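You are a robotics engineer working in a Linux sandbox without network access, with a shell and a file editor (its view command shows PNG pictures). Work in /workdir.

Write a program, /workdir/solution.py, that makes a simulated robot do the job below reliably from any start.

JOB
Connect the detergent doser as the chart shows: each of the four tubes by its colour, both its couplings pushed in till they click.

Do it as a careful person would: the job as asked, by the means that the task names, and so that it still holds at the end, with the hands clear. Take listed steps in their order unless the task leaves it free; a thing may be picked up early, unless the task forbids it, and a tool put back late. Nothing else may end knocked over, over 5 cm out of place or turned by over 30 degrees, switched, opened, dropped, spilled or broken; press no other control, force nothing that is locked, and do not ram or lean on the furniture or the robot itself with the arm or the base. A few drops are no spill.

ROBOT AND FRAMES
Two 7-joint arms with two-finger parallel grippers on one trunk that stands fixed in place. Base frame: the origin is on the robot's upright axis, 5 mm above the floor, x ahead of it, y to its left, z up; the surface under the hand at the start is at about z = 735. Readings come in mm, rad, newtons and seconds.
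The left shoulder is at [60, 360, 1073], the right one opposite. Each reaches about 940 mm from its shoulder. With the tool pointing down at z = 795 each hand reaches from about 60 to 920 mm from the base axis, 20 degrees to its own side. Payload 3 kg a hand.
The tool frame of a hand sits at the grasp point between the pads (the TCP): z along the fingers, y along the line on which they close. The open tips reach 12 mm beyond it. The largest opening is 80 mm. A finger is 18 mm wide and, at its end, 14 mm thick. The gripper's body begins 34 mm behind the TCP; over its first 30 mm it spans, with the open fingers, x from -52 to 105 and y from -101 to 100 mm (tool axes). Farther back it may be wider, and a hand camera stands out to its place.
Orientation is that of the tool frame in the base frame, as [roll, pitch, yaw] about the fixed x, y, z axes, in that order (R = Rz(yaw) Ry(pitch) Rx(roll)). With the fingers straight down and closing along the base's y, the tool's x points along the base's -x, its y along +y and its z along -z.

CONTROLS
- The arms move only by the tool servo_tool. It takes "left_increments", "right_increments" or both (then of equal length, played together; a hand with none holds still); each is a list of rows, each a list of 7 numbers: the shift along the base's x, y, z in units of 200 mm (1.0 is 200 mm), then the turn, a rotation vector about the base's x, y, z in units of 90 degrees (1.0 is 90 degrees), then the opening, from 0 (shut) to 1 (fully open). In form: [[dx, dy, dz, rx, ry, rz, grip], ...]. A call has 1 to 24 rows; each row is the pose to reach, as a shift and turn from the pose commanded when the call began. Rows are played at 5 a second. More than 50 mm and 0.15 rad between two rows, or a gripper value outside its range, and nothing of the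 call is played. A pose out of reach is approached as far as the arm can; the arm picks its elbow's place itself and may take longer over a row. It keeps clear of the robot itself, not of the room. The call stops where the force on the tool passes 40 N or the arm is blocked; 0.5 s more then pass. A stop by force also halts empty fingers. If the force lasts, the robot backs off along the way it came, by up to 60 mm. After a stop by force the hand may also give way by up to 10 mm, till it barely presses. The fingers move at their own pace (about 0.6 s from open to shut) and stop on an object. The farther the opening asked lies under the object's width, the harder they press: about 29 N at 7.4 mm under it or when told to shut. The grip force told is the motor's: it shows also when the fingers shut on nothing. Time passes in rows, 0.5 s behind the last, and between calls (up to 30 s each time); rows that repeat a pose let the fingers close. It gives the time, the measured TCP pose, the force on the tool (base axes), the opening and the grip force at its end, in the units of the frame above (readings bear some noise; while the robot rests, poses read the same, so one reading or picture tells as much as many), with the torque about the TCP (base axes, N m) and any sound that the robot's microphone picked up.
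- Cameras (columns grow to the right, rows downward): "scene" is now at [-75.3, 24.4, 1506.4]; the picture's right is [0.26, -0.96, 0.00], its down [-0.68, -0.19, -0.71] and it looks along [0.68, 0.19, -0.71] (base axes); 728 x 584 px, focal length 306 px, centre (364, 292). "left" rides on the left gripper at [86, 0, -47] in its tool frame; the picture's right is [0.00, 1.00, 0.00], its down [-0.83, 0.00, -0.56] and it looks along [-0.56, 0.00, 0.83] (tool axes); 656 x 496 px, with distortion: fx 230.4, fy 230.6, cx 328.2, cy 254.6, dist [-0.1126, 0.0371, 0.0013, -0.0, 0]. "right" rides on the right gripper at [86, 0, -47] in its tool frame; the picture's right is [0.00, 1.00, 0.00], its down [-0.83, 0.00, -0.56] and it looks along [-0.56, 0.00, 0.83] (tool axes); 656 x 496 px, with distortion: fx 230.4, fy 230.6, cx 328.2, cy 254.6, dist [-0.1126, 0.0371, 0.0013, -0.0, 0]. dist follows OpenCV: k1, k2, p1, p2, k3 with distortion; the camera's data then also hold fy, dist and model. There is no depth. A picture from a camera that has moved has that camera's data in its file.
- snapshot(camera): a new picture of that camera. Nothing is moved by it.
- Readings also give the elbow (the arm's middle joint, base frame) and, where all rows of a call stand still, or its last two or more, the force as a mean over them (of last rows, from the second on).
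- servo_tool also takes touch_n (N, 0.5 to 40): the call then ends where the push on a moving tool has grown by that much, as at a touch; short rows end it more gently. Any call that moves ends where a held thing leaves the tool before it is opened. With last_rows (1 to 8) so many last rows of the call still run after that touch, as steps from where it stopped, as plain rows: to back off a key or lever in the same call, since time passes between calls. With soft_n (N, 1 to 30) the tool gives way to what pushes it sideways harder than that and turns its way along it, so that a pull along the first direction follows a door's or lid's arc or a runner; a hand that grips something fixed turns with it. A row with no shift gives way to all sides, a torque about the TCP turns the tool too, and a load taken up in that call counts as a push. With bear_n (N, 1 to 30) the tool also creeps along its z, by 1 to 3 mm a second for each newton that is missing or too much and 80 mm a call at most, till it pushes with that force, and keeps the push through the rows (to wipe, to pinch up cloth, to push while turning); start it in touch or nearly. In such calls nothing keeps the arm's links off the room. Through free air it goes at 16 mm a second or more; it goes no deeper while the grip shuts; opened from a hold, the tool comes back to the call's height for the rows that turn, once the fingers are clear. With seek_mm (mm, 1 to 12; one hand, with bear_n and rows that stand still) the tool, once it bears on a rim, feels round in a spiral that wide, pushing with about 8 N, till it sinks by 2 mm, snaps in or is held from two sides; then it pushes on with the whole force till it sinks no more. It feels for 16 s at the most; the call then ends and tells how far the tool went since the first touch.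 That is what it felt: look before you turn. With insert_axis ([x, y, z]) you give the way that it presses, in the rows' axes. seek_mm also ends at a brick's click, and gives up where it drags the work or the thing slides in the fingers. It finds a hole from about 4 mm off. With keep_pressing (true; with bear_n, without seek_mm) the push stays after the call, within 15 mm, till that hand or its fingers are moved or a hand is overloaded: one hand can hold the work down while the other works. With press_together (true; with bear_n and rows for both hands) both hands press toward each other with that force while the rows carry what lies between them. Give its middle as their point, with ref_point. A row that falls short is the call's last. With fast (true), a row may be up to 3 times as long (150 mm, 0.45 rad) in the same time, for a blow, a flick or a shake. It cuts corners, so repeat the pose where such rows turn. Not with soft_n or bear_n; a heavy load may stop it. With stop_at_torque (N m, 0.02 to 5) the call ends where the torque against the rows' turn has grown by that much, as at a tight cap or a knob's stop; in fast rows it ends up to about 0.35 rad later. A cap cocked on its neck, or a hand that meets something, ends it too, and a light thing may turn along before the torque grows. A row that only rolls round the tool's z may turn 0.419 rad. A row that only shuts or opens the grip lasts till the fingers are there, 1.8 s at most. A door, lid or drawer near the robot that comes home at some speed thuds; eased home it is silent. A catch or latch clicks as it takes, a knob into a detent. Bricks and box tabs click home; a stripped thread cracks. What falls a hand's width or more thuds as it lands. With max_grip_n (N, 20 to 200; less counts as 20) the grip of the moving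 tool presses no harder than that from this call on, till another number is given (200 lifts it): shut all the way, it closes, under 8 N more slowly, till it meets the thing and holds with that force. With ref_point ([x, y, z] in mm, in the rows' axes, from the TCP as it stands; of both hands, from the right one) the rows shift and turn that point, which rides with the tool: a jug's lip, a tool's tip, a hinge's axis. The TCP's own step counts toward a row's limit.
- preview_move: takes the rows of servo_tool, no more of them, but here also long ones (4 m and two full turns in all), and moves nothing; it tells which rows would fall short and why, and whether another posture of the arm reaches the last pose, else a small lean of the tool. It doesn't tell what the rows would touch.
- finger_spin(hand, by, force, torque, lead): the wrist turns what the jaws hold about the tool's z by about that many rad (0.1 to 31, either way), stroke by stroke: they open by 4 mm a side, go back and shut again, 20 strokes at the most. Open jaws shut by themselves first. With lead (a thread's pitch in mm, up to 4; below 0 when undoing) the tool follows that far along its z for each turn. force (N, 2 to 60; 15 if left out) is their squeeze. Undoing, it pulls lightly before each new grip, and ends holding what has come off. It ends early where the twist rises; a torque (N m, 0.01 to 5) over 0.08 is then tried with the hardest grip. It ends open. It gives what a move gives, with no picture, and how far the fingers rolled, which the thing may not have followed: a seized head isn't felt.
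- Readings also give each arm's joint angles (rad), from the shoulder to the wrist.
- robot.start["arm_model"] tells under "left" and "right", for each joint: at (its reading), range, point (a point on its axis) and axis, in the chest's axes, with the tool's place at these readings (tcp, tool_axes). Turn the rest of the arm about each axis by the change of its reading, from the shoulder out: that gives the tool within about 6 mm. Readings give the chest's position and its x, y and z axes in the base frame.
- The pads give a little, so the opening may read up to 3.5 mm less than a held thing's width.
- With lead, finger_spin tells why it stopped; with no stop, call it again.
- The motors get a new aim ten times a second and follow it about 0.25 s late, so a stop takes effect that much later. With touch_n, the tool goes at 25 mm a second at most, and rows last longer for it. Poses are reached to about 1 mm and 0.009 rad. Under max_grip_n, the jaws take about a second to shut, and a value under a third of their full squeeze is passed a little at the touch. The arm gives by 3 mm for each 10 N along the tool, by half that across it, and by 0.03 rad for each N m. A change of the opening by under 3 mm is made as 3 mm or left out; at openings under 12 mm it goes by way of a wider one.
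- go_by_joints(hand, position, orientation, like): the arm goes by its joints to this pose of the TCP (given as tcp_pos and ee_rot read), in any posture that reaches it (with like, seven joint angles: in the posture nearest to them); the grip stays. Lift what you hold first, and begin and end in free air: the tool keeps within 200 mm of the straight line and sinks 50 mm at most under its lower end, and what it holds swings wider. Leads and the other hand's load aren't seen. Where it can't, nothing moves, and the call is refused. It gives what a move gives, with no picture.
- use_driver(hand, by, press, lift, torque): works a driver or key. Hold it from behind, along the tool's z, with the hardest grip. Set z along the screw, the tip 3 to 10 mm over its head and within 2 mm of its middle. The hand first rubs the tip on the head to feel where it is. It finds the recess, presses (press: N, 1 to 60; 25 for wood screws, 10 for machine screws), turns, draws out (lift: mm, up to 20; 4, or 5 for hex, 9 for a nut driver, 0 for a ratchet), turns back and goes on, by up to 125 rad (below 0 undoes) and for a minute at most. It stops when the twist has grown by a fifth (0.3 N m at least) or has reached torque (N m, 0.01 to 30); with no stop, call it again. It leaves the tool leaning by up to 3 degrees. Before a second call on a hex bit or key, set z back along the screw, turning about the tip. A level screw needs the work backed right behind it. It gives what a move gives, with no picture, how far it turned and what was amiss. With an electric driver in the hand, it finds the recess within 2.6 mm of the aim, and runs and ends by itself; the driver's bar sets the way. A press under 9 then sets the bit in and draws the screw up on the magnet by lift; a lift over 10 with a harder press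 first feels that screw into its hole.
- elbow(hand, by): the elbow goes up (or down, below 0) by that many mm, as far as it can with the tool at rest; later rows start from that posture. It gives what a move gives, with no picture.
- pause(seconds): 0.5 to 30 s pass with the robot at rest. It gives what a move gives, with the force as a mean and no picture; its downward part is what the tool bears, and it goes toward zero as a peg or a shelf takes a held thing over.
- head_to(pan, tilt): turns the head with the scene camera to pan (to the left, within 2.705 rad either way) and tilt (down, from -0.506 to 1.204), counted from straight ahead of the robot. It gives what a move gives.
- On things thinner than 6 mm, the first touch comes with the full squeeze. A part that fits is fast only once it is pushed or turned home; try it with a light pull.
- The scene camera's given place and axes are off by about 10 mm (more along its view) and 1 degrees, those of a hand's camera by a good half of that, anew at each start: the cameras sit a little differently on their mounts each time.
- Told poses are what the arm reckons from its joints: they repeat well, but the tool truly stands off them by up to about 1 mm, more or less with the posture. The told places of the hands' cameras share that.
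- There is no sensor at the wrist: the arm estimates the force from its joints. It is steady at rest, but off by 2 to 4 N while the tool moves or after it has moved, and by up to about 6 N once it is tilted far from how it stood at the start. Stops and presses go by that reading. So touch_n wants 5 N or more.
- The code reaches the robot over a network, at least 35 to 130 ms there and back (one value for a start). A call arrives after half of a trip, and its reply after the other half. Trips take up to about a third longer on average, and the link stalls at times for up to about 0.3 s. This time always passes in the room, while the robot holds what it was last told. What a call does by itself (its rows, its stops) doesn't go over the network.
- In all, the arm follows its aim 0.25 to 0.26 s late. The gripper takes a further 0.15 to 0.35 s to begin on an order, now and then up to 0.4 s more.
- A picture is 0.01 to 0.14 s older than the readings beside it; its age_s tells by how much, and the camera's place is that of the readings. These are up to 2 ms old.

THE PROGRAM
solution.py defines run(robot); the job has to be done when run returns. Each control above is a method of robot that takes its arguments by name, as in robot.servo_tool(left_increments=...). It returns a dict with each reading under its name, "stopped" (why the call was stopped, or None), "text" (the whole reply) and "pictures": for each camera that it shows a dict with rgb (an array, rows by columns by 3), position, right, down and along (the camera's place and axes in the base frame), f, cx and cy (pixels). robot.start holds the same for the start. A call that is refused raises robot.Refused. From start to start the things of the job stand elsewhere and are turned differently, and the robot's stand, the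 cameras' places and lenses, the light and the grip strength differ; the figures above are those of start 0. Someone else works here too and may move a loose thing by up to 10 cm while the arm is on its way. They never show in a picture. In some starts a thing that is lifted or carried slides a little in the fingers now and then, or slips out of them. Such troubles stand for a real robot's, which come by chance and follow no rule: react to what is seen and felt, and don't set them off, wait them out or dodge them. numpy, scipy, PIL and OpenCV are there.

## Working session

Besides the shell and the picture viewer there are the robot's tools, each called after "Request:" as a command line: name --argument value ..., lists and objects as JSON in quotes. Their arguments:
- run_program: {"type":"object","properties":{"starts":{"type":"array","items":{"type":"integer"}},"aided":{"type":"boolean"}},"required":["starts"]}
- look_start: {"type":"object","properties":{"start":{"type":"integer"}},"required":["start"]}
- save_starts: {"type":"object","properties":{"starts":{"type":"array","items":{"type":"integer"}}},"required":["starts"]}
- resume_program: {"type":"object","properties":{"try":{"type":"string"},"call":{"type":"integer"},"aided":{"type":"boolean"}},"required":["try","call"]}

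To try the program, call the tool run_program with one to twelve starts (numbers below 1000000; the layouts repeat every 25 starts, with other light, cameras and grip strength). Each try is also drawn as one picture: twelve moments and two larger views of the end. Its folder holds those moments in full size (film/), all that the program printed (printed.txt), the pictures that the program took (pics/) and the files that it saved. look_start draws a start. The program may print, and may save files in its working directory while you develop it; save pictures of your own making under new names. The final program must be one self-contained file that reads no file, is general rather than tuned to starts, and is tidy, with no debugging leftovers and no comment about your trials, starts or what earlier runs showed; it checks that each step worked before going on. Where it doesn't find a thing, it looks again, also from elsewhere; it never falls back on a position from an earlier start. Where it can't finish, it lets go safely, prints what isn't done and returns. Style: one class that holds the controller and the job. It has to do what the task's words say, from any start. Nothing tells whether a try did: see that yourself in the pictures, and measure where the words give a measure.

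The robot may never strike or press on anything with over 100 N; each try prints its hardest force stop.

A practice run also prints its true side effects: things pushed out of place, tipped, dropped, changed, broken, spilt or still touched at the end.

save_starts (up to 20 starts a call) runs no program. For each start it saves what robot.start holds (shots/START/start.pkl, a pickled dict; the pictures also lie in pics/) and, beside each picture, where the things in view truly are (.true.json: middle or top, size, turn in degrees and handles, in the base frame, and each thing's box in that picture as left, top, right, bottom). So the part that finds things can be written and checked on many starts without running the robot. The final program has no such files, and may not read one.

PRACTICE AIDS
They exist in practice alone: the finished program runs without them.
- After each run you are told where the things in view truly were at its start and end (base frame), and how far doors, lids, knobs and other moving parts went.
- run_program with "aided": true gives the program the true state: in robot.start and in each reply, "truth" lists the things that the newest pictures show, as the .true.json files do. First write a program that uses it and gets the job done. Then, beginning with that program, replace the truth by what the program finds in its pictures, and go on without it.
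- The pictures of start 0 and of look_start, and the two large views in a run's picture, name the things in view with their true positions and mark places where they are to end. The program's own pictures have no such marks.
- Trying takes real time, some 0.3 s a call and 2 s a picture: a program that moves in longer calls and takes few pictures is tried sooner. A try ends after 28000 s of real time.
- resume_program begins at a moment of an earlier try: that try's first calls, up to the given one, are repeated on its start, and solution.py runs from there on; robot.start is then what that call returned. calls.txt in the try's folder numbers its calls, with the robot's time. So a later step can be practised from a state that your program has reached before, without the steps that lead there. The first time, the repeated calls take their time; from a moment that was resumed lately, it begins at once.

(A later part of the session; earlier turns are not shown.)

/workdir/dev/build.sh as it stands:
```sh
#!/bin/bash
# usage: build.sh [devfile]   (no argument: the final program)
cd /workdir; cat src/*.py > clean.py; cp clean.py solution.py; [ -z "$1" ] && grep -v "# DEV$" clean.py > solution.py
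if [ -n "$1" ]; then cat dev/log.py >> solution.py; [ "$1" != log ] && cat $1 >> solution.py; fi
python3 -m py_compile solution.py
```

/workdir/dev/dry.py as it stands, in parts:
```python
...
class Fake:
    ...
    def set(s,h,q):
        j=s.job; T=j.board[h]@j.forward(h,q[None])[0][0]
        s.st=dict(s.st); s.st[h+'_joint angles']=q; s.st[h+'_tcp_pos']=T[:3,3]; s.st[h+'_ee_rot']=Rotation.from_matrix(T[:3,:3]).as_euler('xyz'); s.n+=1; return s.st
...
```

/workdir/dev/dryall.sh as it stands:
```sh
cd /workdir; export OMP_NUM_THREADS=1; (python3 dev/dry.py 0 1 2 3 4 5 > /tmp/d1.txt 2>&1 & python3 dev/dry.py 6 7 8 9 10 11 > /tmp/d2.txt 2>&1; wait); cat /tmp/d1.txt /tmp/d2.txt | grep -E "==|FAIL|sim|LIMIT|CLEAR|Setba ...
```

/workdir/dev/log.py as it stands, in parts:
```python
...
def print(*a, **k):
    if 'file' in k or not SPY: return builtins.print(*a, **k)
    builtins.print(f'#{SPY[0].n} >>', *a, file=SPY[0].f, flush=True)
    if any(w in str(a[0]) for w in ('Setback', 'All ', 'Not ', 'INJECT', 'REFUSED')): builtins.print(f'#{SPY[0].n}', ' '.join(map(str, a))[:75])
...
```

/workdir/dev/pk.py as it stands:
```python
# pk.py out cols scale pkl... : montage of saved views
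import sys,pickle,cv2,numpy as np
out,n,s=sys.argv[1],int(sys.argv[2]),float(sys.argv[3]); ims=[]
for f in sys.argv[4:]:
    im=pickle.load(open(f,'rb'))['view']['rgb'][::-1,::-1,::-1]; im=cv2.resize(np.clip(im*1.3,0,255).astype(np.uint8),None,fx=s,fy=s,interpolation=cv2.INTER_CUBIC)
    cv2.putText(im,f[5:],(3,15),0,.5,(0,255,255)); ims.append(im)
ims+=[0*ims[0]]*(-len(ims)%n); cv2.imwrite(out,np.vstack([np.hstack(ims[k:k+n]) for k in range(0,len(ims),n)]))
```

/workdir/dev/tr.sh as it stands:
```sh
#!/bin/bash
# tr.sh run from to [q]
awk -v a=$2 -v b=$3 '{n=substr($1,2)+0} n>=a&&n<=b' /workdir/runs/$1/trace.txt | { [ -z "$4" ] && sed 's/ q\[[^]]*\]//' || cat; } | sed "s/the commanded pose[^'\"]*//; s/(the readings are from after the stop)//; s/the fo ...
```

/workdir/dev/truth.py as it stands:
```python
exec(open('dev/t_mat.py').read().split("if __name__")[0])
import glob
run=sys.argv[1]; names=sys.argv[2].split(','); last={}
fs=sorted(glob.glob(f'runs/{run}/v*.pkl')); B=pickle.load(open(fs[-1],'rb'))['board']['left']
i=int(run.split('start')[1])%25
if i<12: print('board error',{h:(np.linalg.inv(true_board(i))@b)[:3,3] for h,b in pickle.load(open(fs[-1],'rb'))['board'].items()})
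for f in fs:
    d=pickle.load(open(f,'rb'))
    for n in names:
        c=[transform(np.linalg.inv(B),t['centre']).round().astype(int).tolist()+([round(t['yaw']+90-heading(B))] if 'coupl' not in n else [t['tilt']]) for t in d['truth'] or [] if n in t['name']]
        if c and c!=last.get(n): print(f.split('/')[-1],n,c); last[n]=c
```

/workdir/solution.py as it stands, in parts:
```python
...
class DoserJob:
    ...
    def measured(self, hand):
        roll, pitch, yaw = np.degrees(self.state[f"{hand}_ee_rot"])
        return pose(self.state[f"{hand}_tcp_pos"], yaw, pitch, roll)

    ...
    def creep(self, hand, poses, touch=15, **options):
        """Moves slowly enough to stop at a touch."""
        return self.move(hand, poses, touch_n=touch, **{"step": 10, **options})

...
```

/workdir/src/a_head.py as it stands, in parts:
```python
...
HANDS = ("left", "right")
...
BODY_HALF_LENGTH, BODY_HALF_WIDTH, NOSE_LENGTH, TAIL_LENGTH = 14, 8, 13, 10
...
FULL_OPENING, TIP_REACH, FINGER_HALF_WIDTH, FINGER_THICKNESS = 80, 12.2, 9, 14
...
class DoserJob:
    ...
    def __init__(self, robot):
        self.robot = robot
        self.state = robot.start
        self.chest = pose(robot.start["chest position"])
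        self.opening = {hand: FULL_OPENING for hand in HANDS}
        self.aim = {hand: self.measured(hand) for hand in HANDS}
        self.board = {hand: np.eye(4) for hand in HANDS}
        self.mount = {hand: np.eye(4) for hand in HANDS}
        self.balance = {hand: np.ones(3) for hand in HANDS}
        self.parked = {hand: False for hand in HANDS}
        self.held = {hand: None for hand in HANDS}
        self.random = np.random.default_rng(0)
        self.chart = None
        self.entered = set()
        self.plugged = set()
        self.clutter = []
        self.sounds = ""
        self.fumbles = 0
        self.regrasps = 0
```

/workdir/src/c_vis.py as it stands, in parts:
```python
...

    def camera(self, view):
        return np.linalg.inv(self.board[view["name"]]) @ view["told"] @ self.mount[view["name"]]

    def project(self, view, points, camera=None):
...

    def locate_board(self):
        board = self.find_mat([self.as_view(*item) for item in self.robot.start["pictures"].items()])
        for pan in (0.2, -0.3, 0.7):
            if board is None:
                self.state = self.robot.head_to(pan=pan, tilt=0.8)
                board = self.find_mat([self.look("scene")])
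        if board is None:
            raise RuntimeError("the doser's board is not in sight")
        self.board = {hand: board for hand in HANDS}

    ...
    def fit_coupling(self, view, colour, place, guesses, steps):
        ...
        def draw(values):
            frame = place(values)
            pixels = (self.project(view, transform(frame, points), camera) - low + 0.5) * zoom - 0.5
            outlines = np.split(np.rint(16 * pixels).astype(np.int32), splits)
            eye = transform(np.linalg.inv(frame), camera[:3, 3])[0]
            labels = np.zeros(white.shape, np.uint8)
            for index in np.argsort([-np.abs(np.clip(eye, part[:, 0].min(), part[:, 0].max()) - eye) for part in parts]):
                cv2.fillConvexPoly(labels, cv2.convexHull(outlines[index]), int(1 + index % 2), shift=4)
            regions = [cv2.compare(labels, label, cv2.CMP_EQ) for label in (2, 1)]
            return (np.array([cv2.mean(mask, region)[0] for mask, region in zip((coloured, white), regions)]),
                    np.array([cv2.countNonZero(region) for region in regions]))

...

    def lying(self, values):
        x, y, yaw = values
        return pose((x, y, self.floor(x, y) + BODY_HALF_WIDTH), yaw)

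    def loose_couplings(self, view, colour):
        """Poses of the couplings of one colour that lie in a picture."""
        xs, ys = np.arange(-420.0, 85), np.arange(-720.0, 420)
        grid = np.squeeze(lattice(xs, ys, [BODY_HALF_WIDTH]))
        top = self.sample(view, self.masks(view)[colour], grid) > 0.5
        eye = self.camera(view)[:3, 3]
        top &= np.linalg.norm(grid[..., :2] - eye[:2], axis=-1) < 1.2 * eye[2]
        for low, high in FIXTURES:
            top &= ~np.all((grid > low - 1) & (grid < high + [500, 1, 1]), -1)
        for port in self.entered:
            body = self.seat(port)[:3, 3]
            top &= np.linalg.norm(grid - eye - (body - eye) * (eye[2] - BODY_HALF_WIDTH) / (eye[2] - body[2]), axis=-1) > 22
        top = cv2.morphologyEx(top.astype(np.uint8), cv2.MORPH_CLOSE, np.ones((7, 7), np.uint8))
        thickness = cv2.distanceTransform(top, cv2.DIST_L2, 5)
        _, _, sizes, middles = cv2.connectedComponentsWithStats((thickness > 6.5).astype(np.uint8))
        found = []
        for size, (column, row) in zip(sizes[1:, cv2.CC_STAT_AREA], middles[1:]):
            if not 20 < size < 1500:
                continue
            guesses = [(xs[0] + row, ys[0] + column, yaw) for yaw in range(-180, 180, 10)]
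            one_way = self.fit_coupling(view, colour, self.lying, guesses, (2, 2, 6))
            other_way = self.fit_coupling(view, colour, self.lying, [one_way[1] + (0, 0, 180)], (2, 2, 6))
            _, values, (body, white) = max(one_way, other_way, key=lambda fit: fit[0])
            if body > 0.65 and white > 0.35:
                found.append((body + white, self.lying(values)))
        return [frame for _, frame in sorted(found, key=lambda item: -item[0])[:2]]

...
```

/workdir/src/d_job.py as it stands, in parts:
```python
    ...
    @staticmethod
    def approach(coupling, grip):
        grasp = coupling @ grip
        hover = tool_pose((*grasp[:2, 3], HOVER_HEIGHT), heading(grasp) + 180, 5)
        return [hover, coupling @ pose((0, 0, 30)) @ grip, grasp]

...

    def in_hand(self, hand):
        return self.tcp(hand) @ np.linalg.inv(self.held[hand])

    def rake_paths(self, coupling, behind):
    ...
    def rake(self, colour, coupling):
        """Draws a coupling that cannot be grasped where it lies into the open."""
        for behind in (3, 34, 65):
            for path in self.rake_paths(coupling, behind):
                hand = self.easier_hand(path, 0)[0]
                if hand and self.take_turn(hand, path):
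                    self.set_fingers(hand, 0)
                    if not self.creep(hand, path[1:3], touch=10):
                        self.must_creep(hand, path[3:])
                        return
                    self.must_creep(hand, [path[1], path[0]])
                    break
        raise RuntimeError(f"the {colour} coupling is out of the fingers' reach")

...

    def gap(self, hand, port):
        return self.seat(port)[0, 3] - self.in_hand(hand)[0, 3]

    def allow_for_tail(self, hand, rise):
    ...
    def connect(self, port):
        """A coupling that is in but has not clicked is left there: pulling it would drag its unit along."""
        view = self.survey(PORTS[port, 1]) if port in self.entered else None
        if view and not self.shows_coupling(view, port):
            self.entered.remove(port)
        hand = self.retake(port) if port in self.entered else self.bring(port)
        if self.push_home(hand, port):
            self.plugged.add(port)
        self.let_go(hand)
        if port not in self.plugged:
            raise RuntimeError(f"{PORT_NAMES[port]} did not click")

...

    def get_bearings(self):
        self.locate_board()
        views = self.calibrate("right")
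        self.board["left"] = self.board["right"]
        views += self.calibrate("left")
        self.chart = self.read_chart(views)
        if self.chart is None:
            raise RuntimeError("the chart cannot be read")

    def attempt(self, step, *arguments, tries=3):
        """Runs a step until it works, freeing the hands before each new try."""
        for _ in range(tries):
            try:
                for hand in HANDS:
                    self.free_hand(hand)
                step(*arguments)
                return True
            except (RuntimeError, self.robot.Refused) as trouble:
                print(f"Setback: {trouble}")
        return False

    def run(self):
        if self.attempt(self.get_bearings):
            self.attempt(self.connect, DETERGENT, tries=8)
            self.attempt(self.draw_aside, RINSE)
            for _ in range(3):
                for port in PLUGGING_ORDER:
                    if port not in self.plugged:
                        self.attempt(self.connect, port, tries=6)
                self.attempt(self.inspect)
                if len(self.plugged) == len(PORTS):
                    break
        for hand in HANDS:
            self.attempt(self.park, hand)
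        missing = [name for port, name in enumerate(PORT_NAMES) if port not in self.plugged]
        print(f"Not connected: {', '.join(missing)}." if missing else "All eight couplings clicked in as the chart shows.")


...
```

```bash
cd /workdir && python3 - <<'E'
def edit(p,pairs):
    s=open(p).read()
    for a,b in pairs:
        assert s.count(a)==1,a
        s=s.replace(a,b)
    open(p,'w').write(s)
edit('src/c_vis.py',[
('''            for index in np.argsort([-np.abs(np.clip(eye, part[:, 0].min(), part[:, 0].max()) - eye) for part in parts]):
''','''            distances = np.abs([np.clip(eye, part[:, 0].min(), part[:, 0].max()) - eye for part in parts])
            for index in np.argsort(-distances):
'''),
('''            top &= np.linalg.norm(grid - eye - (body - eye) * (eye[2] - BODY_HALF_WIDTH) / (eye[2] - body[2]), axis=-1) > 22
''','''            shown_at = eye + (body - eye) * (eye[2] - BODY_HALF_WIDTH) / (eye[2] - body[2])
            top &= np.linalg.norm(grid - shown_at, axis=-1) > 22
'''),
('''    def camera(self, view):
''','''    def camera(self, view):
        """The pose of a hand's camera, corrected for how it sits on its mount."""
'''),
('''    def locate_board(self):
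''','''    def locate_board(self):
        """Finds the board in the first pictures or, failing that, by turning the head."""
'''),
('''    def lying(self, values):
''','''    def lying(self, values):
        """The pose of a coupling that lies at x, y and yaw on the mat or on the bench beside it."""
'''),
])
edit('src/d_job.py',[
('''        print(f"Not connected: {', '.join(missing)}." if missing else "All eight couplings clicked in as the chart shows.")
''','''        print(f"Not connected: {', '.join(missing)}." if missing else "All eight couplings have clicked in.")
'''),
('''    def approach(coupling, grip):
''','''    def approach(coupling, grip):
        """The TCP poses for a last look at a coupling, just above it and round it."""
'''),
('''    def in_hand(self, hand):
''','''    def in_hand(self, hand):
        """The pose of the coupling that a hand holds."""
'''),
('''    def gap(self, hand, port):
''','''    def gap(self, hand, port):
        """How far a held coupling is from home."""
'''),
('''    def get_bearings(self):
''','''    def get_bearings(self):
        """Finds the board, measures it with each hand's camera and reads the chart."""
'''),
('''        """A coupling that is in but has not clicked is left there: pulling it would drag its unit along."""
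''','''        """Plugs one port. A coupling that is in but has not clicked is left there and taken anew
        at the next try, since pulling it would drag its unit along."""
'''),
("if not self.creep(hand, path[1:3], touch=10):","if not self.creep(hand, path[1:3], touch=9, step=4):"),
("except (RuntimeError, self.robot.Refused) as trouble:","except (RuntimeError, ValueError, self.robot.Refused) as trouble:"),
])
edit('src/a_head.py',[
('''        self.opening = {hand: FULL_OPENING for hand in HANDS}
        self.aim = {hand: self.measured(hand) for hand in HANDS}
        self.board = {hand: np.eye(4) for hand in HANDS}
        self.mount = {hand: np.eye(4) for hand in HANDS}
        self.balance = {hand: np.ones(3) for hand in HANDS}
        self.parked = {hand: False for hand in HANDS}
        self.held = {hand: None for hand in HANDS}
        self.random = np.random.default_rng(0)
        self.chart = None
        self.entered = set()
        self.plugged = set()
        self.clutter = []
        self.sounds = ""
        self.fumbles = 0
        self.regrasps = 0
''','''        self.random = np.random.default_rng(0)
        self.opening = {hand: FULL_OPENING for hand in HANDS}
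        self.parked = {hand: False for hand in HANDS}
        self.aim = {hand: self.measured(hand) for hand in HANDS}  # the commanded TCP, in the base frame
        self.board = {hand: np.eye(4) for hand in HANDS}  # the board in the base frame, as each arm finds it
        self.mount = {hand: np.eye(4) for hand in HANDS}  # each camera's offset from its told pose
        self.balance = {hand: np.ones(3) for hand in HANDS}  # each camera's white balance
        self.held = {hand: None for hand in HANDS}  # the TCP in the frame of the held coupling
        self.chart = None  # the colour of each port
        self.entered = set()  # ports that a coupling has been fed into
        self.plugged = set()  # ports whose coupling has clicked
        self.clutter = []  # where the last search saw the other tubes
        self.sounds = ""  # what was heard since a coupling came to its port
        self.fumbles = 0  # failed grasps in a row
        self.regrasps = 0  # times in a row that a coupling was laid down to be grasped anew
'''),
])
E
dev/build.sh && awk 'length>120{print FILENAME":"FNR": "length": "$0}' solution.py; bash dev/dryall.sh; dev/build.sh dev/inject.py; tail -4 solution.py
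```

```text
 0    sim 325 calls 149 hops 46 cpu 9 
 1    sim 331 calls 152 hops 49 cpu 9 
 2    sim 323 calls 148 hops 45 cpu 9 
 3    sim 342 calls 157 hops 54 cpu 9 
 4    sim 316 calls 145 hops 42 cpu 9 
 5    sim 323 calls 148 hops 45 cpu 9 
 6    sim 327 calls 150 hops 47 cpu 9 
 7    CLEAR swing left 1    sim 342 calls 157 hops 54 cpu 9 
 8    sim 321 calls 147 hops 44 cpu 9 
 9    sim 319 calls 146 hops 43 cpu 9 
 10    sim 348 calls 160 hops 57 cpu 9 
 11    sim 329 calls 151 hops 48 cpu 9
            s.fault = None; a = s.rng.uniform(0, 7); d = 3.5 * np.array([0, np.cos(a), np.sin(a)]); print('  INJECT miss', d); s.held[hand] = pose(d) @ s.held[hand]
FAULTS = ['drop', 'drop', 'drop', 'drop', 'half', 'half', None]
def run(robot):
    make(robot, Faulty).run()
```

```bash
cd /workdir && sed -i "s/^FAULTS = .*/FAULTS = ['drop', 'drop', 'half', 'half', 'miss', 'askew', None, None]/" dev/inject.py && dev/build.sh dev/inject.py
```

```text
(no output)
```

Request:
run_program --starts '[103,104,105,106,108,109,110,111]' --aided true

```text
start 103: the program ran to its end; ended at 583 s after 311 calls; force stops 0; side effects: none; picture: runs/015_start103/film.png
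truly, at the start (base frame, mm): green tube middle [585.0, 86.0, 743.0]; green coupling middle [583.0, 299.0, 747.0], turned -97.0 degrees; green coupling middle [586.0, -126.0, 747.0], turned -131.0 degrees; blue tube middle [631.0, 147.0, 743.0]; blue coupling middle [630.0, 359.0, 747.0], turned -109.0 degrees; blue coupling middle [633.0, -66.0, 747.0], turned -106.0 degrees; orange tube middle [679.0, 87.0, 743.0]; orange coupling middle [677.0, 299.0, 747.0], turned -95.0 degrees; orange coupling middle [680.0, -126.0, 747.0], turned -115.0 degrees; pink tube middle [725.0, 147.0, 743.0]; pink coupling middle [724.0, 360.0, 747.0], turned -109.0 degrees; pink coupling middle [727.0, -65.0, 747.0], turned -106.0 degrees; softener canister middle [830.0, 298.0, 810.0], turned -90.0 degrees; detergent canister middle [830.0, 398.0, 810.0], turned -90.0 degrees
truly, at the end (base frame, mm): green tube middle [692.0, 50.0, 767.0]; green coupling middle [782.0, 159.0, 781.0], turned -1.0 degrees; green coupling middle [808.0, -59.0, 781.0], turned -90.0 degrees; blue tube middle [675.0, 302.0, 762.0]; blue coupling middle [779.0, 398.0, 781.0], turned 89.0 degrees; blue coupling middle [781.0, 200.0, 781.0], turned -177.0 degrees; orange tube middle [689.0, -26.0, 760.0]; orange coupling middle [783.0, 66.0, 781.0], turned 0.0 degrees; orange coupling middle [809.0, -115.0, 781.0], turned 157.0 degrees; pink tube middle [679.0, 188.0, 761.0]; pink coupling middle [781.0, 298.0, 781.0], turned -89.0 degrees; pink coupling middle [782.0, 105.0, 781.0], turned -111.0 degrees
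#47   INJECT miss [ 0.  -2.  -2.9]
#105   INJECT half
#109 Setback: PUMP 2 IN did not click
#164   INJECT half
#168 Setback: PUMP 1 IN did not click
#215   INJECT half
#219 Setback: RINSE did not click
#247   INJECT half
#251 Setback: PUMP 1 OUT did not click
#279 Setback: INJECT askew
#311 All eight couplings have clicked in.

start 104: the program ran to its end; ended at 565 s after 293 calls; force stops 0; side effects: none; picture: runs/015_start104/film.png
truly, at the start (base frame, mm): green tube middle [507.0, 183.0, 761.0]; green coupling middle [499.0, 395.0, 765.0], turned -95.0 degrees; green coupling middle [514.0, -29.0, 765.0], turned -129.0 degrees; blue tube middle [551.0, 245.0, 761.0]; blue coupling middle [543.0, 457.0, 765.0], turned -107.0 degrees; blue coupling middle [559.0, 32.0, 765.0], turned -104.0 degrees; orange tube middle [601.0, 186.0, 761.0]; orange coupling middle [592.0, 399.0, 765.0], turned -93.0 degrees; orange coupling middle [608.0, -26.0, 765.0], turned -113.0 degrees; pink tube middle [645.0, 248.0, 761.0]; pink coupling middle [637.0, 460.0, 765.0], turned -107.0 degrees; pink coupling middle [653.0, 36.0, 765.0], turned -104.0 degrees; inlet block middle [772.0, 18.0, 796.0], turned -88.0 degrees; dosing pump middle [752.0, 237.0, 812.0], turned -88.0 degrees; tube chart middle [911.0, 158.0, 890.0], turned -88.0 degrees
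truly, at the end (base frame, mm): green tube middle [615.0, 149.0, 785.0]; green coupling middle [702.0, 262.0, 799.0], turned 65.0 degrees; green coupling middle [734.0, 44.0, 799.0], turned -86.0 degrees; blue tube middle [591.0, 404.0, 780.0]; blue coupling middle [693.0, 500.0, 799.0], turned 90.0 degrees; blue coupling middle [699.0, 302.0, 799.0], turned 155.0 degrees; orange tube middle [613.0, 74.0, 778.0]; orange coupling middle [704.0, 168.0, 799.0], turned 24.0 degrees; orange coupling middle [736.0, -12.0, 799.0], turned -178.0 degrees; pink tube middle [598.0, 287.0, 779.0]; pink coupling middle [696.0, 400.0, 799.0], turned -88.0 degrees; pink coupling middle [702.0, 208.0, 799.0], turned -141.0 degrees
#46 Setback: INJECT askew
#106   INJECT half
#110 Setback: PUMP 2 IN did not click
#169   INJECT half
#173 Setback: PUMP 1 IN did not click
#236   INJECT half
#240 Setback: PUMP 1 OUT did not click
#263   INJECT drop at [-157.3 -221.7   57.9] -17
#266 Setback: the coupling slipped out of the fingers
#293 All eight couplings have clicked in.

start 105: the program ran to its end; ended at 3099 s after 1838 calls; force stops 8, the hardest at 84 N; side effects: doser softener tipped; doser pump tipped; picture: runs/015_start105/film.png
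truly, at the start (base frame, mm): green tube middle [506.0, 135.0, 756.0]; green coupling middle [484.0, 347.0, 760.0], turned -91.0 degrees; green coupling middle [528.0, -76.0, 760.0], turned -125.0 degrees; blue tube middle [546.0, 200.0, 756.0]; blue coupling middle [525.0, 411.0, 760.0], turned -103.0 degrees; blue coupling middle [568.0, -12.0, 760.0], turned -100.0 degrees; orange tube middle [600.0, 145.0, 756.0]; orange coupling middle [577.0, 356.0, 760.0], turned -90.0 degrees; orange coupling middle [621.0, -66.0, 760.0], turned -109.0 degrees; pink tube middle [640.0, 209.0, 756.0]; pink coupling middle [618.0, 421.0, 760.0], turned -103.0 degrees; pink coupling middle [662.0, -2.0, 760.0], turned -100.0 degrees; detergent canister middle [720.0, 469.0, 823.0], turned -84.0 degrees; inlet block middle [782.0, -12.0, 791.0], turned -84.0 degrees; softener canister middle [730.0, 370.0, 823.0], turned -84.0 degrees; tube chart middle [912.0, 137.0, 885.0], turned -84.0 degrees
truly, at the end (base frame, mm): green tube middle [571.0, 109.0, 766.0]; green coupling middle [427.0, 262.0, 752.0], turned -23.0 degrees; green coupling middle [743.0, 12.0, 794.0], turned -89.0 degrees; blue tube middle [469.0, 422.0, 814.0]; blue coupling middle [671.0, 464.0, 794.0], turned 95.0 degrees; blue coupling middle [292.0, 386.0, 760.0], turned -173.0 degrees; orange tube middle [626.0, 32.0, 765.0]; orange coupling middle [717.0, 143.0, 760.0], turned -37.0 degrees; orange coupling middle [749.0, -44.0, 794.0], turned 165.0 degrees; pink tube middle [344.0, 181.0, 793.0]; pink coupling middle [323.0, 341.0, 751.0], turned -15.0 degrees; pink coupling middle [385.0, 224.0, 813.0], turned 14.0 degrees; dosing pump middle [413.0, 276.0, 803.0], turned -180.0 degrees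; softener canister middle [404.0, 392.0, 785.0], turned -173.0 degrees
in sight
#952 Setback: no loose green coupling is in sight
#988 Setback: no loose green coupling is in sight
#1024 Setback: no loose green coupling is in sight
#1060 Setback: no loose green coupling is in sight
#1084 Setback: stopped (left hand): the force on the tool passed its limit at 45 
#1100 Setback: stopped (right hand): the force on the tool passed its limit at 42
#1117 Setback: stopped (right hand): the force on the tool passed its limit at 84
#1144 Setback: the pink coupling is out of the fingers' reach
#1167 Setback: the pink coupling is not where it was seen
#1201 Setback: the pink coupling is not where it was seen
#1220 #1220 REFUSED go_by_joints it found no way there; nothing moved
#1219 Setback: it found no way there; nothing moved
#1238 #1238 REFUSED go_by_joints it found no way there; nothing moved
#1237 Setback: it found no way there; nothing moved
#1256 #1256 REFUSED go_by_joints it found no way there; nothing moved
#1255 Setback: it found no way there; nothing moved
#1274 #1274 REFUSED go_by_joints it found no way there; nothing moved
#1273 Setback: it found no way there; nothing moved
#1292 #1292 REFUSED go_by_joints it found no way there; nothing moved
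#1291 Setback: it found no way there; nothing moved
#1310 #1310 REFUSED go_by_joints it found no way there; nothing moved
#1309 Setback: it found no way there; nothing moved
#1345 Setback: no loose blue coupling is in sight
#1381 Setback: no loose blue coupling is in sight
#1417 Setback: no loose blue coupling is in sight
#1453 Setback: no loose blue coupling is in sight
#1489 Setback: no loose blue coupling is in sight
#1525 Setback: no loose blue coupling is in sight
#1535 Setback: the fingers shut to 0.0 mm, which is not a coupling's width
#1548 Setback: the fingers shut to 0.0 mm, which is not a coupling's width
#1561 Setback: the fingers shut to 0.0 mm, which is not a coupling's width
#1574 Setback: the fingers shut to 0.0 mm, which is not a coupling's width
#1587 Setback: the fingers shut to 0.0 mm, which is not a coupling's width
#1600 Setback: the fingers shut to 0.0 mm, which is not a coupling's width
#1639 Setback: no loose green coupling is in sight
#1675 Setback: no loose green coupling is in sight
#1711 Setback: no loose green coupling is in sight
#1747 Setback: no loose green coupling is in sight
#1783 Setback: no loose green coupling is in sight
#1819 Setback: no loose green coupling is in sight
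#1826 Not connected: SOFTENER, PUMP 1 IN, PUMP 1 OUT, PUMP 2 IN, PUMP 2 OUT.

start 106: the program ran to its end; ended at 593 s after 325 calls; force stops 0; side effects: none; picture: runs/015_start106/film.png
truly, at the start (base frame, mm): green tube middle [500.0, 125.0, 761.0]; green coupling middle [471.0, 336.0, 766.0], turned -89.0 degrees; green coupling middle [528.0, -85.0, 766.0], turned -124.0 degrees; blue tube middle [538.0, 191.0, 761.0]; blue coupling middle [510.0, 401.0, 766.0], turned -102.0 degrees; blue coupling middle [567.0, -20.0, 766.0], turned -98.0 degrees; orange tube middle [593.0, 138.0, 761.0]; orange coupling middle [564.0, 348.0, 766.0], turned -88.0 degrees; orange coupling middle [621.0, -73.0, 766.0], turned -108.0 degrees; pink tube middle [632.0, 203.0, 761.0]; pink coupling middle [603.0, 414.0, 766.0], turned -102.0 degrees; pink coupling middle [660.0, -7.0, 766.0], turned -98.0 degrees; inlet block middle [780.0, -14.0, 797.0], turned -82.0 degrees; detergent canister middle [703.0, 465.0, 829.0], turned -82.0 degrees; dosing pump middle [738.0, 203.0, 812.0], turned -82.0 degrees; softener canister middle [716.0, 366.0, 829.0], turned -82.0 degrees
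truly, at the end (base frame, mm): green tube middle [611.0, 102.0, 784.0]; green coupling middle [686.0, 222.0, 799.0], turned 19.0 degrees; green coupling middle [740.0, 9.0, 799.0], turned -84.0 degrees; blue tube middle [564.0, 347.0, 785.0]; blue coupling middle [655.0, 459.0, 799.0], turned 98.0 degrees; blue coupling middle [681.0, 262.0, 799.0], turned 98.0 degrees; orange tube middle [618.0, 27.0, 778.0]; orange coupling middle [699.0, 129.0, 799.0], turned 45.0 degrees; orange coupling middle [748.0, -47.0, 799.0], turned -133.0 degrees; pink tube middle [576.0, 252.0, 778.0]; pink coupling middle [667.0, 359.0, 799.0], turned 10.0 degrees; pink coupling middle [694.0, 169.0, 799.0], turned -143.0 degrees
#45   INJECT drop at [-121.6  219.3   58.1] 6
#48 Setback: the coupling slipped out of the fingers
#65 Setback: something lay against the blue coupling
#86 Setback: the fingers shut to 3.2 mm, which is not a coupling's width
#166   INJECT half
#170 Setback: SOFTENER did not click
#199   INJECT drop at [-141.2  -11.5   57.4] -33
#202 Setback: the coupling slipped out of the fingers
#272   INJECT miss [ 0.  -1.5 -3.2]
#297   INJECT half
#301 Setback: WASH did not click
#325 All eight couplings have clicked in.

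start 108: the program ran to its end; ended at 629 s after 332 calls; force stops 0; side effects: none; picture: runs/015_start108/film.png
truly, at the start (base frame, mm): green tube middle [491.0, 55.0, 757.0]; green coupling middle [483.0, 268.0, 761.0], turned -95.0 degrees; green coupling middle [499.0, -157.0, 761.0], turned -129.0 degrees; blue tube middle [536.0, 117.0, 757.0]; blue coupling middle [528.0, 329.0, 761.0], turned -107.0 degrees; blue coupling middle [544.0, -95.0, 761.0], turned -104.0 degrees; orange tube middle [585.0, 59.0, 757.0]; orange coupling middle [577.0, 271.0, 761.0], turned -93.0 degrees; orange coupling middle [593.0, -154.0, 761.0], turned -113.0 degrees; pink tube middle [630.0, 120.0, 757.0]; pink coupling middle [622.0, 333.0, 761.0], turned -107.0 degrees; pink coupling middle [638.0, -92.0, 761.0], turned -104.0 degrees; inlet block middle [757.0, -110.0, 792.0], turned -88.0 degrees; detergent canister middle [727.0, 374.0, 824.0], turned -88.0 degrees; softener canister middle [730.0, 274.0, 824.0], turned -88.0 degrees; dosing pump middle [736.0, 109.0, 808.0], turned -88.0 degrees
truly, at the end (base frame, mm): green tube middle [600.0, 23.0, 781.0]; green coupling middle [686.0, 134.0, 795.0], turned 16.0 degrees; green coupling middle [719.0, -84.0, 795.0], turned -86.0 degrees; blue tube middle [575.0, 276.0, 777.0]; blue coupling middle [676.0, 372.0, 795.0], turned 90.0 degrees; blue coupling middle [683.0, 174.0, 795.0], turned 169.0 degrees; orange tube middle [599.0, -54.0, 774.0]; orange coupling middle [690.0, 40.0, 795.0], turned 23.0 degrees; orange coupling middle [721.0, -140.0, 795.0], turned -144.0 degrees; pink tube middle [579.0, 174.0, 774.0]; pink coupling middle [680.0, 272.0, 795.0], turned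 8.0 degrees; pink coupling middle [688.0, 80.0, 795.0], turned -168.0 degrees
#48 Setback: INJECT askew
#111   INJECT drop at [-46.8 -27.   45.5] 0
#114 Setback: the coupling slipped out of the fingers
#144   INJECT drop at [-80.1 173.4  58.3] 0
#147 Setback: the coupling slipped out of the fingers
#183   INJECT drop at [-39.1  67.4  41.2] 0
#186 Setback: the coupling slipped out of the fingers
#217   INJECT miss [0.  1.4 3.2]
#235 Setback: INJECT askew
#269   INJECT miss [ 0.  -3.2 -1.4]
#291   INJECT half
#295 Setback: WASH did not click
#332 All eight couplings have clicked in.

start 109: the program ran to its end; ended at 541 s after 302 calls; force stops 0; side effects: none; picture: runs/015_start109/film.png
truly, at the start (base frame, mm): green tube middle [560.0, 196.0, 753.0]; green coupling middle [543.0, 408.0, 758.0], turned -90.0 degrees; green coupling middle [578.0, -16.0, 758.0], turned -113.0 degrees; blue tube middle [602.0, 260.0, 753.0]; blue coupling middle [585.0, 471.0, 758.0], turned -102.0 degrees; blue coupling middle [619.0, 48.0, 758.0], turned -100.0 degrees; orange tube middle [654.0, 204.0, 753.0]; orange coupling middle [637.0, 415.0, 758.0], turned -90.0 degrees; orange coupling middle [671.0, -8.0, 758.0], turned -106.0 degrees; pink tube middle [696.0, 267.0, 753.0]; pink coupling middle [678.0, 479.0, 758.0], turned -102.0 degrees; pink coupling middle [713.0, 55.0, 758.0], turned -100.0 degrees
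truly, at the end (base frame, mm): green tube middle [671.0, 167.0, 778.0]; green coupling middle [751.0, 284.0, 792.0], turned -1.0 degrees; green coupling middle [794.0, 67.0, 792.0], turned -84.0 degrees; blue tube middle [635.0, 418.0, 774.0]; blue coupling middle [732.0, 521.0, 792.0], turned 93.0 degrees; blue coupling middle [748.0, 324.0, 792.0], turned -111.0 degrees; orange tube middle [672.0, 91.0, 770.0]; orange coupling middle [759.0, 190.0, 792.0], turned 13.0 degrees; orange coupling middle [798.0, 12.0, 791.0], turned -172.0 degrees; pink tube middle [642.0, 319.0, 770.0]; pink coupling middle [739.0, 421.0, 792.0], turned -7.0 degrees; pink coupling middle [755.0, 230.0, 792.0], turned 178.0 degrees
#47   INJECT half
#51 Setback: DETERGENT did not click
#105 Setback: INJECT askew
#137   INJECT half
#141 Setback: SOFTENER did not click
#190   INJECT half
#194 Setback: PUMP 2 OUT did not click
#221   INJECT drop at [-136.9 -319.6   57.7] -5
#224 Setback: the coupling slipped out of the fingers
#271   INJECT drop at [ -80.2 -201.2   55.6] 0
#274 Setback: the coupling slipped out of the fingers
#302 All eight couplings have clicked in.

start 110: the program ran to its end; ended at 1376 s after 724 calls; force stops 0; side effects: none; picture: runs/015_start110/film.png
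truly, at the start (base frame, mm): green tube middle [588.0, 151.0, 756.0]; green coupling middle [580.0, 363.0, 761.0], turned -95.0 degrees; green coupling middle [595.0, -61.0, 761.0], turned -129.0 degrees; blue tube middle [632.0, 213.0, 756.0]; blue coupling middle [625.0, 425.0, 761.0], turned -107.0 degrees; blue coupling middle [640.0, 0.0, 761.0], turned -104.0 degrees; orange tube middle [682.0, 154.0, 756.0]; orange coupling middle [674.0, 367.0, 761.0], turned -93.0 degrees; orange coupling middle [689.0, -58.0, 761.0], turned -113.0 degrees; pink tube middle [726.0, 216.0, 756.0]; pink coupling middle [719.0, 428.0, 761.0], turned -107.0 degrees; pink coupling middle [734.0, 4.0, 761.0], turned -104.0 degrees; inlet block middle [853.0, -15.0, 792.0], turned -88.0 degrees
truly, at the end (base frame, mm): green tube middle [697.0, 118.0, 779.0]; green coupling middle [782.0, 230.0, 795.0], turned -9.0 degrees; green coupling middle [815.0, 12.0, 795.0], turned -91.0 degrees; blue tube middle [672.0, 371.0, 778.0]; blue coupling middle [774.0, 468.0, 795.0], turned 90.0 degrees; blue coupling middle [781.0, 270.0, 795.0], turned 133.0 degrees; orange tube middle [694.0, 41.0, 773.0]; orange coupling middle [785.0, 136.0, 794.0], turned 1.0 degrees; orange coupling middle [816.0, -44.0, 795.0], turned 166.0 degrees; pink tube middle [641.0, 275.0, 765.0]; pink coupling middle [777.0, 368.0, 794.0], turned -4.0 degrees; pink coupling middle [710.0, 170.0, 765.0], turned -108.0 degrees
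#48   INJECT half
#52 Setback: DETERGENT did not click
#61 Setback: the blue coupling is out of the fingers' reach
#126 Setback: INJECT askew
#141 Setback: the pink coupling sits askew in the fingers
#157 Setback: the fingers shut to 19.6 mm, which is not a coupling's width
#171 Setback: the fingers shut to 19.6 mm, which is not a coupling's width
#185 Setback: the fingers shut to 19.9 mm, which is not a coupling's width
#205 Setback: the fingers shut to 21.3 mm, which is not a coupling's width
#229 Setback: the fingers shut to 20.6 mm, which is not a coupling's width
#245 Setback: the fingers shut to 20.3 mm, which is not a coupling's width
#261 Setback: the fingers shut to 20.6 mm, which is not a coupling's width
#284 Setback: the fingers shut to 19.9 mm, which is not a coupling's width
#300 Setback: the fingers shut to 19.6 mm, which is not a coupling's width
#317 Setback: the fingers shut to 19.6 mm, which is not a coupling's width
#341   INJECT half
#345 Setback: PUMP 1 IN did not click
#371 Setback: the orange coupling sits askew in the fingers
#415   INJECT half
#419 Setback: RINSE did not click
#467   INJECT half
#471 Setback: WASH did not click
#505 Setback: the fingers shut to 21.3 mm, which is not a coupling's width
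#519 Setback: the fingers shut to 21.3 mm, which is not a coupling's width
#533 Setback: the fingers shut to 21.3 mm, which is not a coupling's width
#558 Setback: the fingers shut to 21.3 mm, which is not a coupling's width
#572 Setback: the fingers shut to 21.3 mm, which is not a coupling's width
#586 Setback: the fingers shut to 21.3 mm, which is not a coupling's width
#638 Setback: the fingers shut to 21.3 mm, which is not a coupling's width
#652 Setback: the fingers shut to 21.3 mm, which is not a coupling's width
#666 Setback: the fingers shut to 21.3 mm, which is not a coupling's width
#683 Setback: the pink coupling is out of the fingers' reach
#694 Setback: the fingers shut to 21.3 mm, which is not a coupling's width
#708 Setback: the fingers shut to 21.3 mm, which is not a coupling's width
#724 Not connected: PUMP 2 IN.

start 111: the program ran to its end; ended at 611 s after 330 calls; force stops 0; side effects: none; picture: runs/015_start111/film.png
truly, at the start (base frame, mm): green tube middle [546.0, 29.0, 756.0]; green coupling middle [573.0, 240.0, 760.0], turned -104.0 degrees; green coupling middle [520.0, -181.0, 760.0], turned -138.0 degrees; blue tube middle [600.0, 83.0, 756.0]; blue coupling middle [627.0, 294.0, 760.0], turned -116.0 degrees; blue coupling middle [574.0, -128.0, 760.0], turned -113.0 degrees; orange tube middle [640.0, 18.0, 756.0]; orange coupling middle [666.0, 229.0, 760.0], turned -103.0 degrees; orange coupling middle [613.0, -193.0, 760.0], turned -123.0 degrees; pink tube middle [694.0, 71.0, 756.0]; pink coupling middle [720.0, 282.0, 760.0], turned -116.0 degrees; pink coupling middle [667.0, -139.0, 760.0], turned -113.0 degrees; inlet block middle [782.0, -177.0, 791.0], turned -97.0 degrees; dosing pump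 middle [797.0, 43.0, 807.0], turned -97.0 degrees; detergent canister middle [830.0, 306.0, 823.0], turned -97.0 degrees; softener canister middle [817.0, 207.0, 823.0], turned -97.0 degrees
truly, at the end (base frame, mm): green tube middle [648.0, -20.0, 783.0]; green coupling middle [751.0, 76.0, 794.0], turned -48.0 degrees; green coupling middle [749.0, -144.0, 794.0], turned -96.0 degrees; blue tube middle [666.0, 233.0, 775.0]; blue coupling middle [780.0, 312.0, 794.0], turned 81.0 degrees; blue coupling middle [756.0, 116.0, 794.0], turned 176.0 degrees; orange tube middle [634.0, -95.0, 773.0]; orange coupling middle [739.0, -17.0, 794.0], turned -2.0 degrees; orange coupling middle [741.0, -200.0, 794.0], turned 143.0 degrees; pink tube middle [652.0, 118.0, 775.0]; pink coupling middle [769.0, 213.0, 794.0], turned -97.0 degrees; pink coupling middle [745.0, 23.0, 794.0], turned -123.0 degrees
#46 Setback: INJECT askew
#106   INJECT drop at [ -84.1 -132.7   57.3] 0
#109 Setback: the coupling slipped out of the fingers
#139   INJECT drop at [-89.5 125.7  58.3] 49
#142 Setback: the coupling slipped out of the fingers
#176 Setback: INJECT askew
#209 Setback: INJECT askew
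#246   INJECT half
#250 Setback: RINSE did not click
#274   INJECT drop at [-167.2  102.7   58. ] 22
#277 Setback: the coupling slipped out of the fingers
#330 All eight couplings have clicked in.
```

```bash
cd /workdir; head -24 runs/015_start105/printed.txt; python3 dev/truth.py 015_start105 pump,softener | head -20
```

```text
#48   INJECT half
#52 Setback: DETERGENT did not click
#110   INJECT miss [ 0.  -1.7 -3. ]
#145   INJECT half
#149 Setback: SOFTENER did not click
#184   INJECT drop at [-136.6    8.6   58. ] -6
#187 Setback: the coupling slipped out of the fingers
#204 Setback: the coupling slipped out of the fingers
#209 Setback: the blue coupling is out of the fingers' reach
#211 Setback: the blue coupling is out of the fingers' reach
#213 Setback: the blue coupling is out of the fingers' reach
#215 Setback: the blue coupling is out of the fingers' reach
#220 Setback: the orange coupling is not where it was seen
#254 Setback: PUMP 2 OUT did not click
#264 Setback: the fingers shut to 0.0 mm, which is not a coupling's width
#277 Setback: the fingers shut to 0.0 mm, which is not a coupling's width
#290 Setback: the fingers shut to 0.0 mm, which is not a coupling's width
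#303 Setback: the fingers shut to 0.0 mm, which is not a coupling's width
#316   INJECT drop at [ -36.9 -247.8   51.1] 0
#319 Setback: the coupling slipped out of the fingers
#380 Setback: the green coupling is not where it was seen
#383 Setback: stopped (left hand): the force on the tool passed its limit at 44 
#390 Setback: the green coupling is not where it was seen
#394 Setback: stopped (left hand): the force on the tool passed its limit at 69 
board error {'left': array([0. , 0. , 0.9]), 'right': array([0.4, 0.2, 1.7])}
v003_right_calibrate.pkl pump [[43, 0, 54, 0]]
v003_right_calibrate.pkl softener [[43, 165, 71, 0]]
v075_left_survey.pkl pump [[43, 1, 54, 0]]
v1000_right_survey.pkl pump [[-269, 60, 53, -81]]
v1000_right_survey.pkl softener [[-279, 192, 33, -92]]
v102_left_confirm.pkl pump [[43, 1, 54, 0]]
v1030_left_survey.pkl pump [[-269, 60, 53, -81]]
v106_left_bring.pkl pump [[43, 1, 54, 0]]
v1071_left_survey.pkl pump [[-269, 60, 53, -81]]
v1087_left_survey.pkl pump [[-271, 63, 53, -84]]
v1104_left_survey.pkl pump [[-271, 82, 53, -82]]
v1108_left_survey.pkl softener [[-280, 198, 33, -92]]
v110_left_bring.pkl pump [[43, 1, 54, 0]]
v110_left_bring.pkl softener [[43, 165, 71, 0]]
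v1111_right_survey.pkl pump [[-271, 82, 53, -82]]
v1111_right_survey.pkl softener [[-280, 198, 33, -92]]
v1148_left_survey.pkl pump [[-279, 99, 52, -91]]
v1152_left_survey.pkl softener [[-279, 219, 33, -89]]
v1167_left_confirm.pkl pump [[-277, 101, 52, -91]]
```

```bash
cd /workdir && sed -i "s/fs=sorted(glob.glob(f'runs\/{run}\/v\*.pkl'))/fs=sorted(glob.glob(f'runs\/{run}\/v*.pkl'),key=lambda f:int(f.split('\/v')[-1].split('_')[0]))/" dev/truth.py; python3 dev/truth.py 015_start105 pump,softener | head -16; dev/tr.sh 015_start105 183 222; ls runs/015_start105/v{19,20,21,22}?_*
```

```text
board error {'left': array([0. , 0. , 0.9]), 'right': array([0.4, 0.2, 1.7])}
v003_right_calibrate.pkl pump [[43, 0, 54, 0]]
v003_right_calibrate.pkl softener [[43, 165, 71, 0]]
v075_left_survey.pkl pump [[43, 1, 54, 0]]
v124_left_survey.pkl pump [[44, -1, 54, 0]]
v153_left_survey.pkl softener [[44, 165, 71, 0]]
v174_left_survey.pkl pump [[45, 0, 54, 0]]
v209_left_survey.pkl pump [[31, 1, 69, -11]]
v209_left_survey.pkl softener [[43, 163, 71, 3]]
v220_left_confirm.pkl pump [[-26, -46, 42, -30]]
v220_left_confirm.pkl softener [[8, 124, 71, 40]]
v223_left_survey.pkl softener [[8, 123, 71, 40]]
v225_left_survey.pkl pump [[-43, -129, 42, -23]]
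v225_left_survey.pkl softener [[-19, 59, 71, 58]]
v230_right_confirm.pkl pump [[-240, 46, 55, -88]]
v230_right_confirm.pkl softener [[-278, 183, 33, -90]]
#183 snap left bring
#184 t345.9 servo l p[-141. 9. 69.6] F[-1.3 0.1 2.2] gap 14.9/34.6 {'touch_n': 15} {'1, the hardest at 48 N'}
#184 >> INJECT drop at [-136.6 8.6 58. ] -6
#185 t347.3 servo l p[-140.5 8.1 69.6] F[-1.2 -0.4 2.2] gap 26.0/0.0 {'1, the hardest at 48 N'}
#186 t348.0 servo l p[-141.1 7.8 85.5] F[0.2 0.2 0.7] gap 26.0/0.0 {'1, the hardest at 48 N'}
#187 t349.6 servo l p[-141. 7.8 85.5] F[0.3 0.4 0.7] gap 0.0/27.2 {'1, the hardest at 48 N'}
#187 >> Setback: the coupling slipped out of the fingers
#188 t351.1 servo l p[-141. 7.8 85.5] F[0.3 0.3 0.7] gap 26.0/0.1 {'1, the hardest at 48 N'}
#189 t352.8 servo l p[-144.5 7.4 113.3] F[-1. 0.5 2.4] gap 26.0/0.0 {'touch_n': 15} {'1, the hardest at 48 N'}
#190 t353.5 servo l p[-143.8 7.5 114.9] F[-0.8 0.9 2.2] gap 26.0/0.0 {'1, the hardest at 48 N'}
#191 t355.8 go_by l p[-149.1 -6. 217.3] F[1.8 0.5 2.1] gap 26.0/0.1 {'1, the hardest at 48 N'} dq 0.04
#192 t357.7 go_by l p[-95.2 -20.1 199.5] F[1.2 0.5 2.7] gap 26.0/0.0 {'1, the hardest at 48 N'} dq 0.01
#193 snap left survey
#193 >> blue [-129. -1. 8.] -55 [(0.98, 'left', 0)]
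#194 t360.4 go_by l p[-143.1 -9.2 207.4] F[ 1.3 -0.9 5. ] gap 26.0/0.1 {'1, the hardest at 48 N'} dq 0.05
#195 t362.3 go_by l p[-131.2 2.2 94.7] F[0.9 0.3 1.9] gap 26.0/0.0 {'1, the hardest at 48 N'} dq 0.06
#196 snap left confirm
#197 t365.3 servo l p[-131.9 1.6 46.4] F[ 0.3 -0.7 1.5] gap 30.0/0.0 {'touch_n': 15} {'1, the hardest at 48 N'}
#198 t367.6 servo l p[-131.2 1.9 17. ] F[ 0.4 -1.2 1.2] gap 30.0/0.4 {'touch_n': 9} {'1, the hardest at 48 N'}
#199 t373.6 servo l p[-131.2 1.9 17. ] F[ 0.5 -1.2 1. ] gap 18.3/34.9 {'1, the hardest at 48 N'}
#199 >> gap 18.3 0.8195756944335137
#200 t375.1 servo l p[-131.2 1.9 17. ] F[ 0.6 -1.2 1.1] gap 30.2/0.1 {'1, the hardest at 48 N'}
#201 t375.9 servo l p[-131.1 1.9 21.2] F[0.1 0.1 1.4] gap 30.2/0.1 {'1, the hardest at 48 N'}
#202 t377.6 servo l p[-131.4 1.8 21.7] F[-2.6 -1.1 3.3] gap 15.1/35.1 {'1, the hardest at 48 N'}
#203 snap left bring
#204 t385.2 servo l p[-50.8 66.2 58.8] F[-2.3 -1. 2.2] gap 3.6/35.0 {'touch_n': 15} {'heard': 'thud', '1, the hardest at 48 N'}
#204 >> Setback: the coupling slipped out of the fingers
#205 t386.8 servo l p[-51. 67.2 58.7] F[-1.2 0.5 2.3] gap 25.6/0.0 {'1, the hardest at 48 N'}
#206 t388.4 servo l p[-54.1 67.2 86.1] F[-1.5 -0.9 0.8] gap 25.8/1.2 {'touch_n': 15} {'1, the hardest at 48 N'}
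#207 t389.8 servo l p[-74.6 65.9 113.7] F[ 2. -4.4 -2.6] gap 26.2/2.1 {'1, the hardest at 48 N'}
#208 t392.2 go_by l p[-94.7 -18.6 198.9] F[ 5.3 0.9 -4.5] gap 25.8/0.6 {'1, the hardest at 48 N'} dq 0.00
#209 snap left survey
#209 >> blue [-57. -33. 8.] -119 []
#209 >> Setback: the blue coupling is out of the fingers' reach
#210 t393.8 go_by l p[-94.8 -18.8 199. ] F[ 5.3 0.6 -4.2] gap 25.8/0.8 {'1, the hardest at 48 N'} dq 0.01
#211 snap left survey
#211 >> blue [-57. -33. 8.] -120 []
#211 >> Setback: the blue coupling is out of the fingers' reach
#212 t395.4 go_by l p[-94.8 -18.9 199. ] F[ 5.3 0.6 -4.1] gap 25.8/0.5 {'1, the hardest at 48 N'} dq 0.00
#213 snap left survey
#213 >> blue [-57. -33. 8.] -119 []
#213 >> Setback: the blue coupling is out of the fingers' reach
#214 t397.1 go_by l p[-94.8 -18.9 199. ] F[ 5.3 0.6 -4.1] gap 25.8/0.4 {'1, the hardest at 48 N'} dq 0.00
#215 snap left survey
#215 >> blue [-57. -34. 8.] -119 []
#215 >> Setback: the blue coupling is out of the fingers' reach
#216 t398.7 go_by l p[-94.8 -18.9 199. ] F[ 5.3 0.6 -4.1] gap 25.8/0.9 {'1, the hardest at 48 N'} dq 0.00
#217 snap left survey
#217 >> orange [-124. -101. 8.] 81 [(1.0, 'left', 0)]
#218 t401.4 go_by l p[-138.5 -60.6 205. ] F[ 7.7 2.5 -5.7] gap 25.2/0.1 {'1, the hardest at 48 N'} dq 0.04
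#219 t402.9 go_by l p[-124.9 -104.9 97.5] F[1.3 4.9 8.6] gap 25.0/0.0 {'1, the hardest at 48 N'} dq 0.04
#220 snap left confirm
#220 >> Setback: the orange coupling is not where it was seen
#221 t405.1 go_by l p[-138.7 -60.2 206.3] F[ 5.8 2.7 -5.7] gap 25.2/0.0 {'1, the hardest at 48 N'} dq 0.03
#222 t406.8 go_by l p[-95.3 -19.5 200.1] F[ 0.6 -0.7 1.9] gap 25.6/0.0 {'1, the hardest at 48 N'} dq 0.01
runs/015_start105/v193_left_survey.pkl
runs/015_start105/v196_left_confirm.pkl
runs/015_start105/v203_left_bring.pkl
runs/015_start105/v209_left_survey.pkl
runs/015_start105/v211_left_survey.pkl
runs/015_start105/v213_left_survey.pkl
runs/015_start105/v215_left_survey.pkl
runs/015_start105/v217_left_survey.pkl
runs/015_start105/v220_left_confirm.pkl
runs/015_start105/v223_left_survey.pkl
runs/015_start105/v225_left_survey.pkl
```

```bash
cd /workdir && python3 dev/pk.py /tmp/a.png 3 0.9 $(ls runs/015_start105/v{19,20}?_* | head -5) runs/015_start105/v220*
```

```text
(no output)
```

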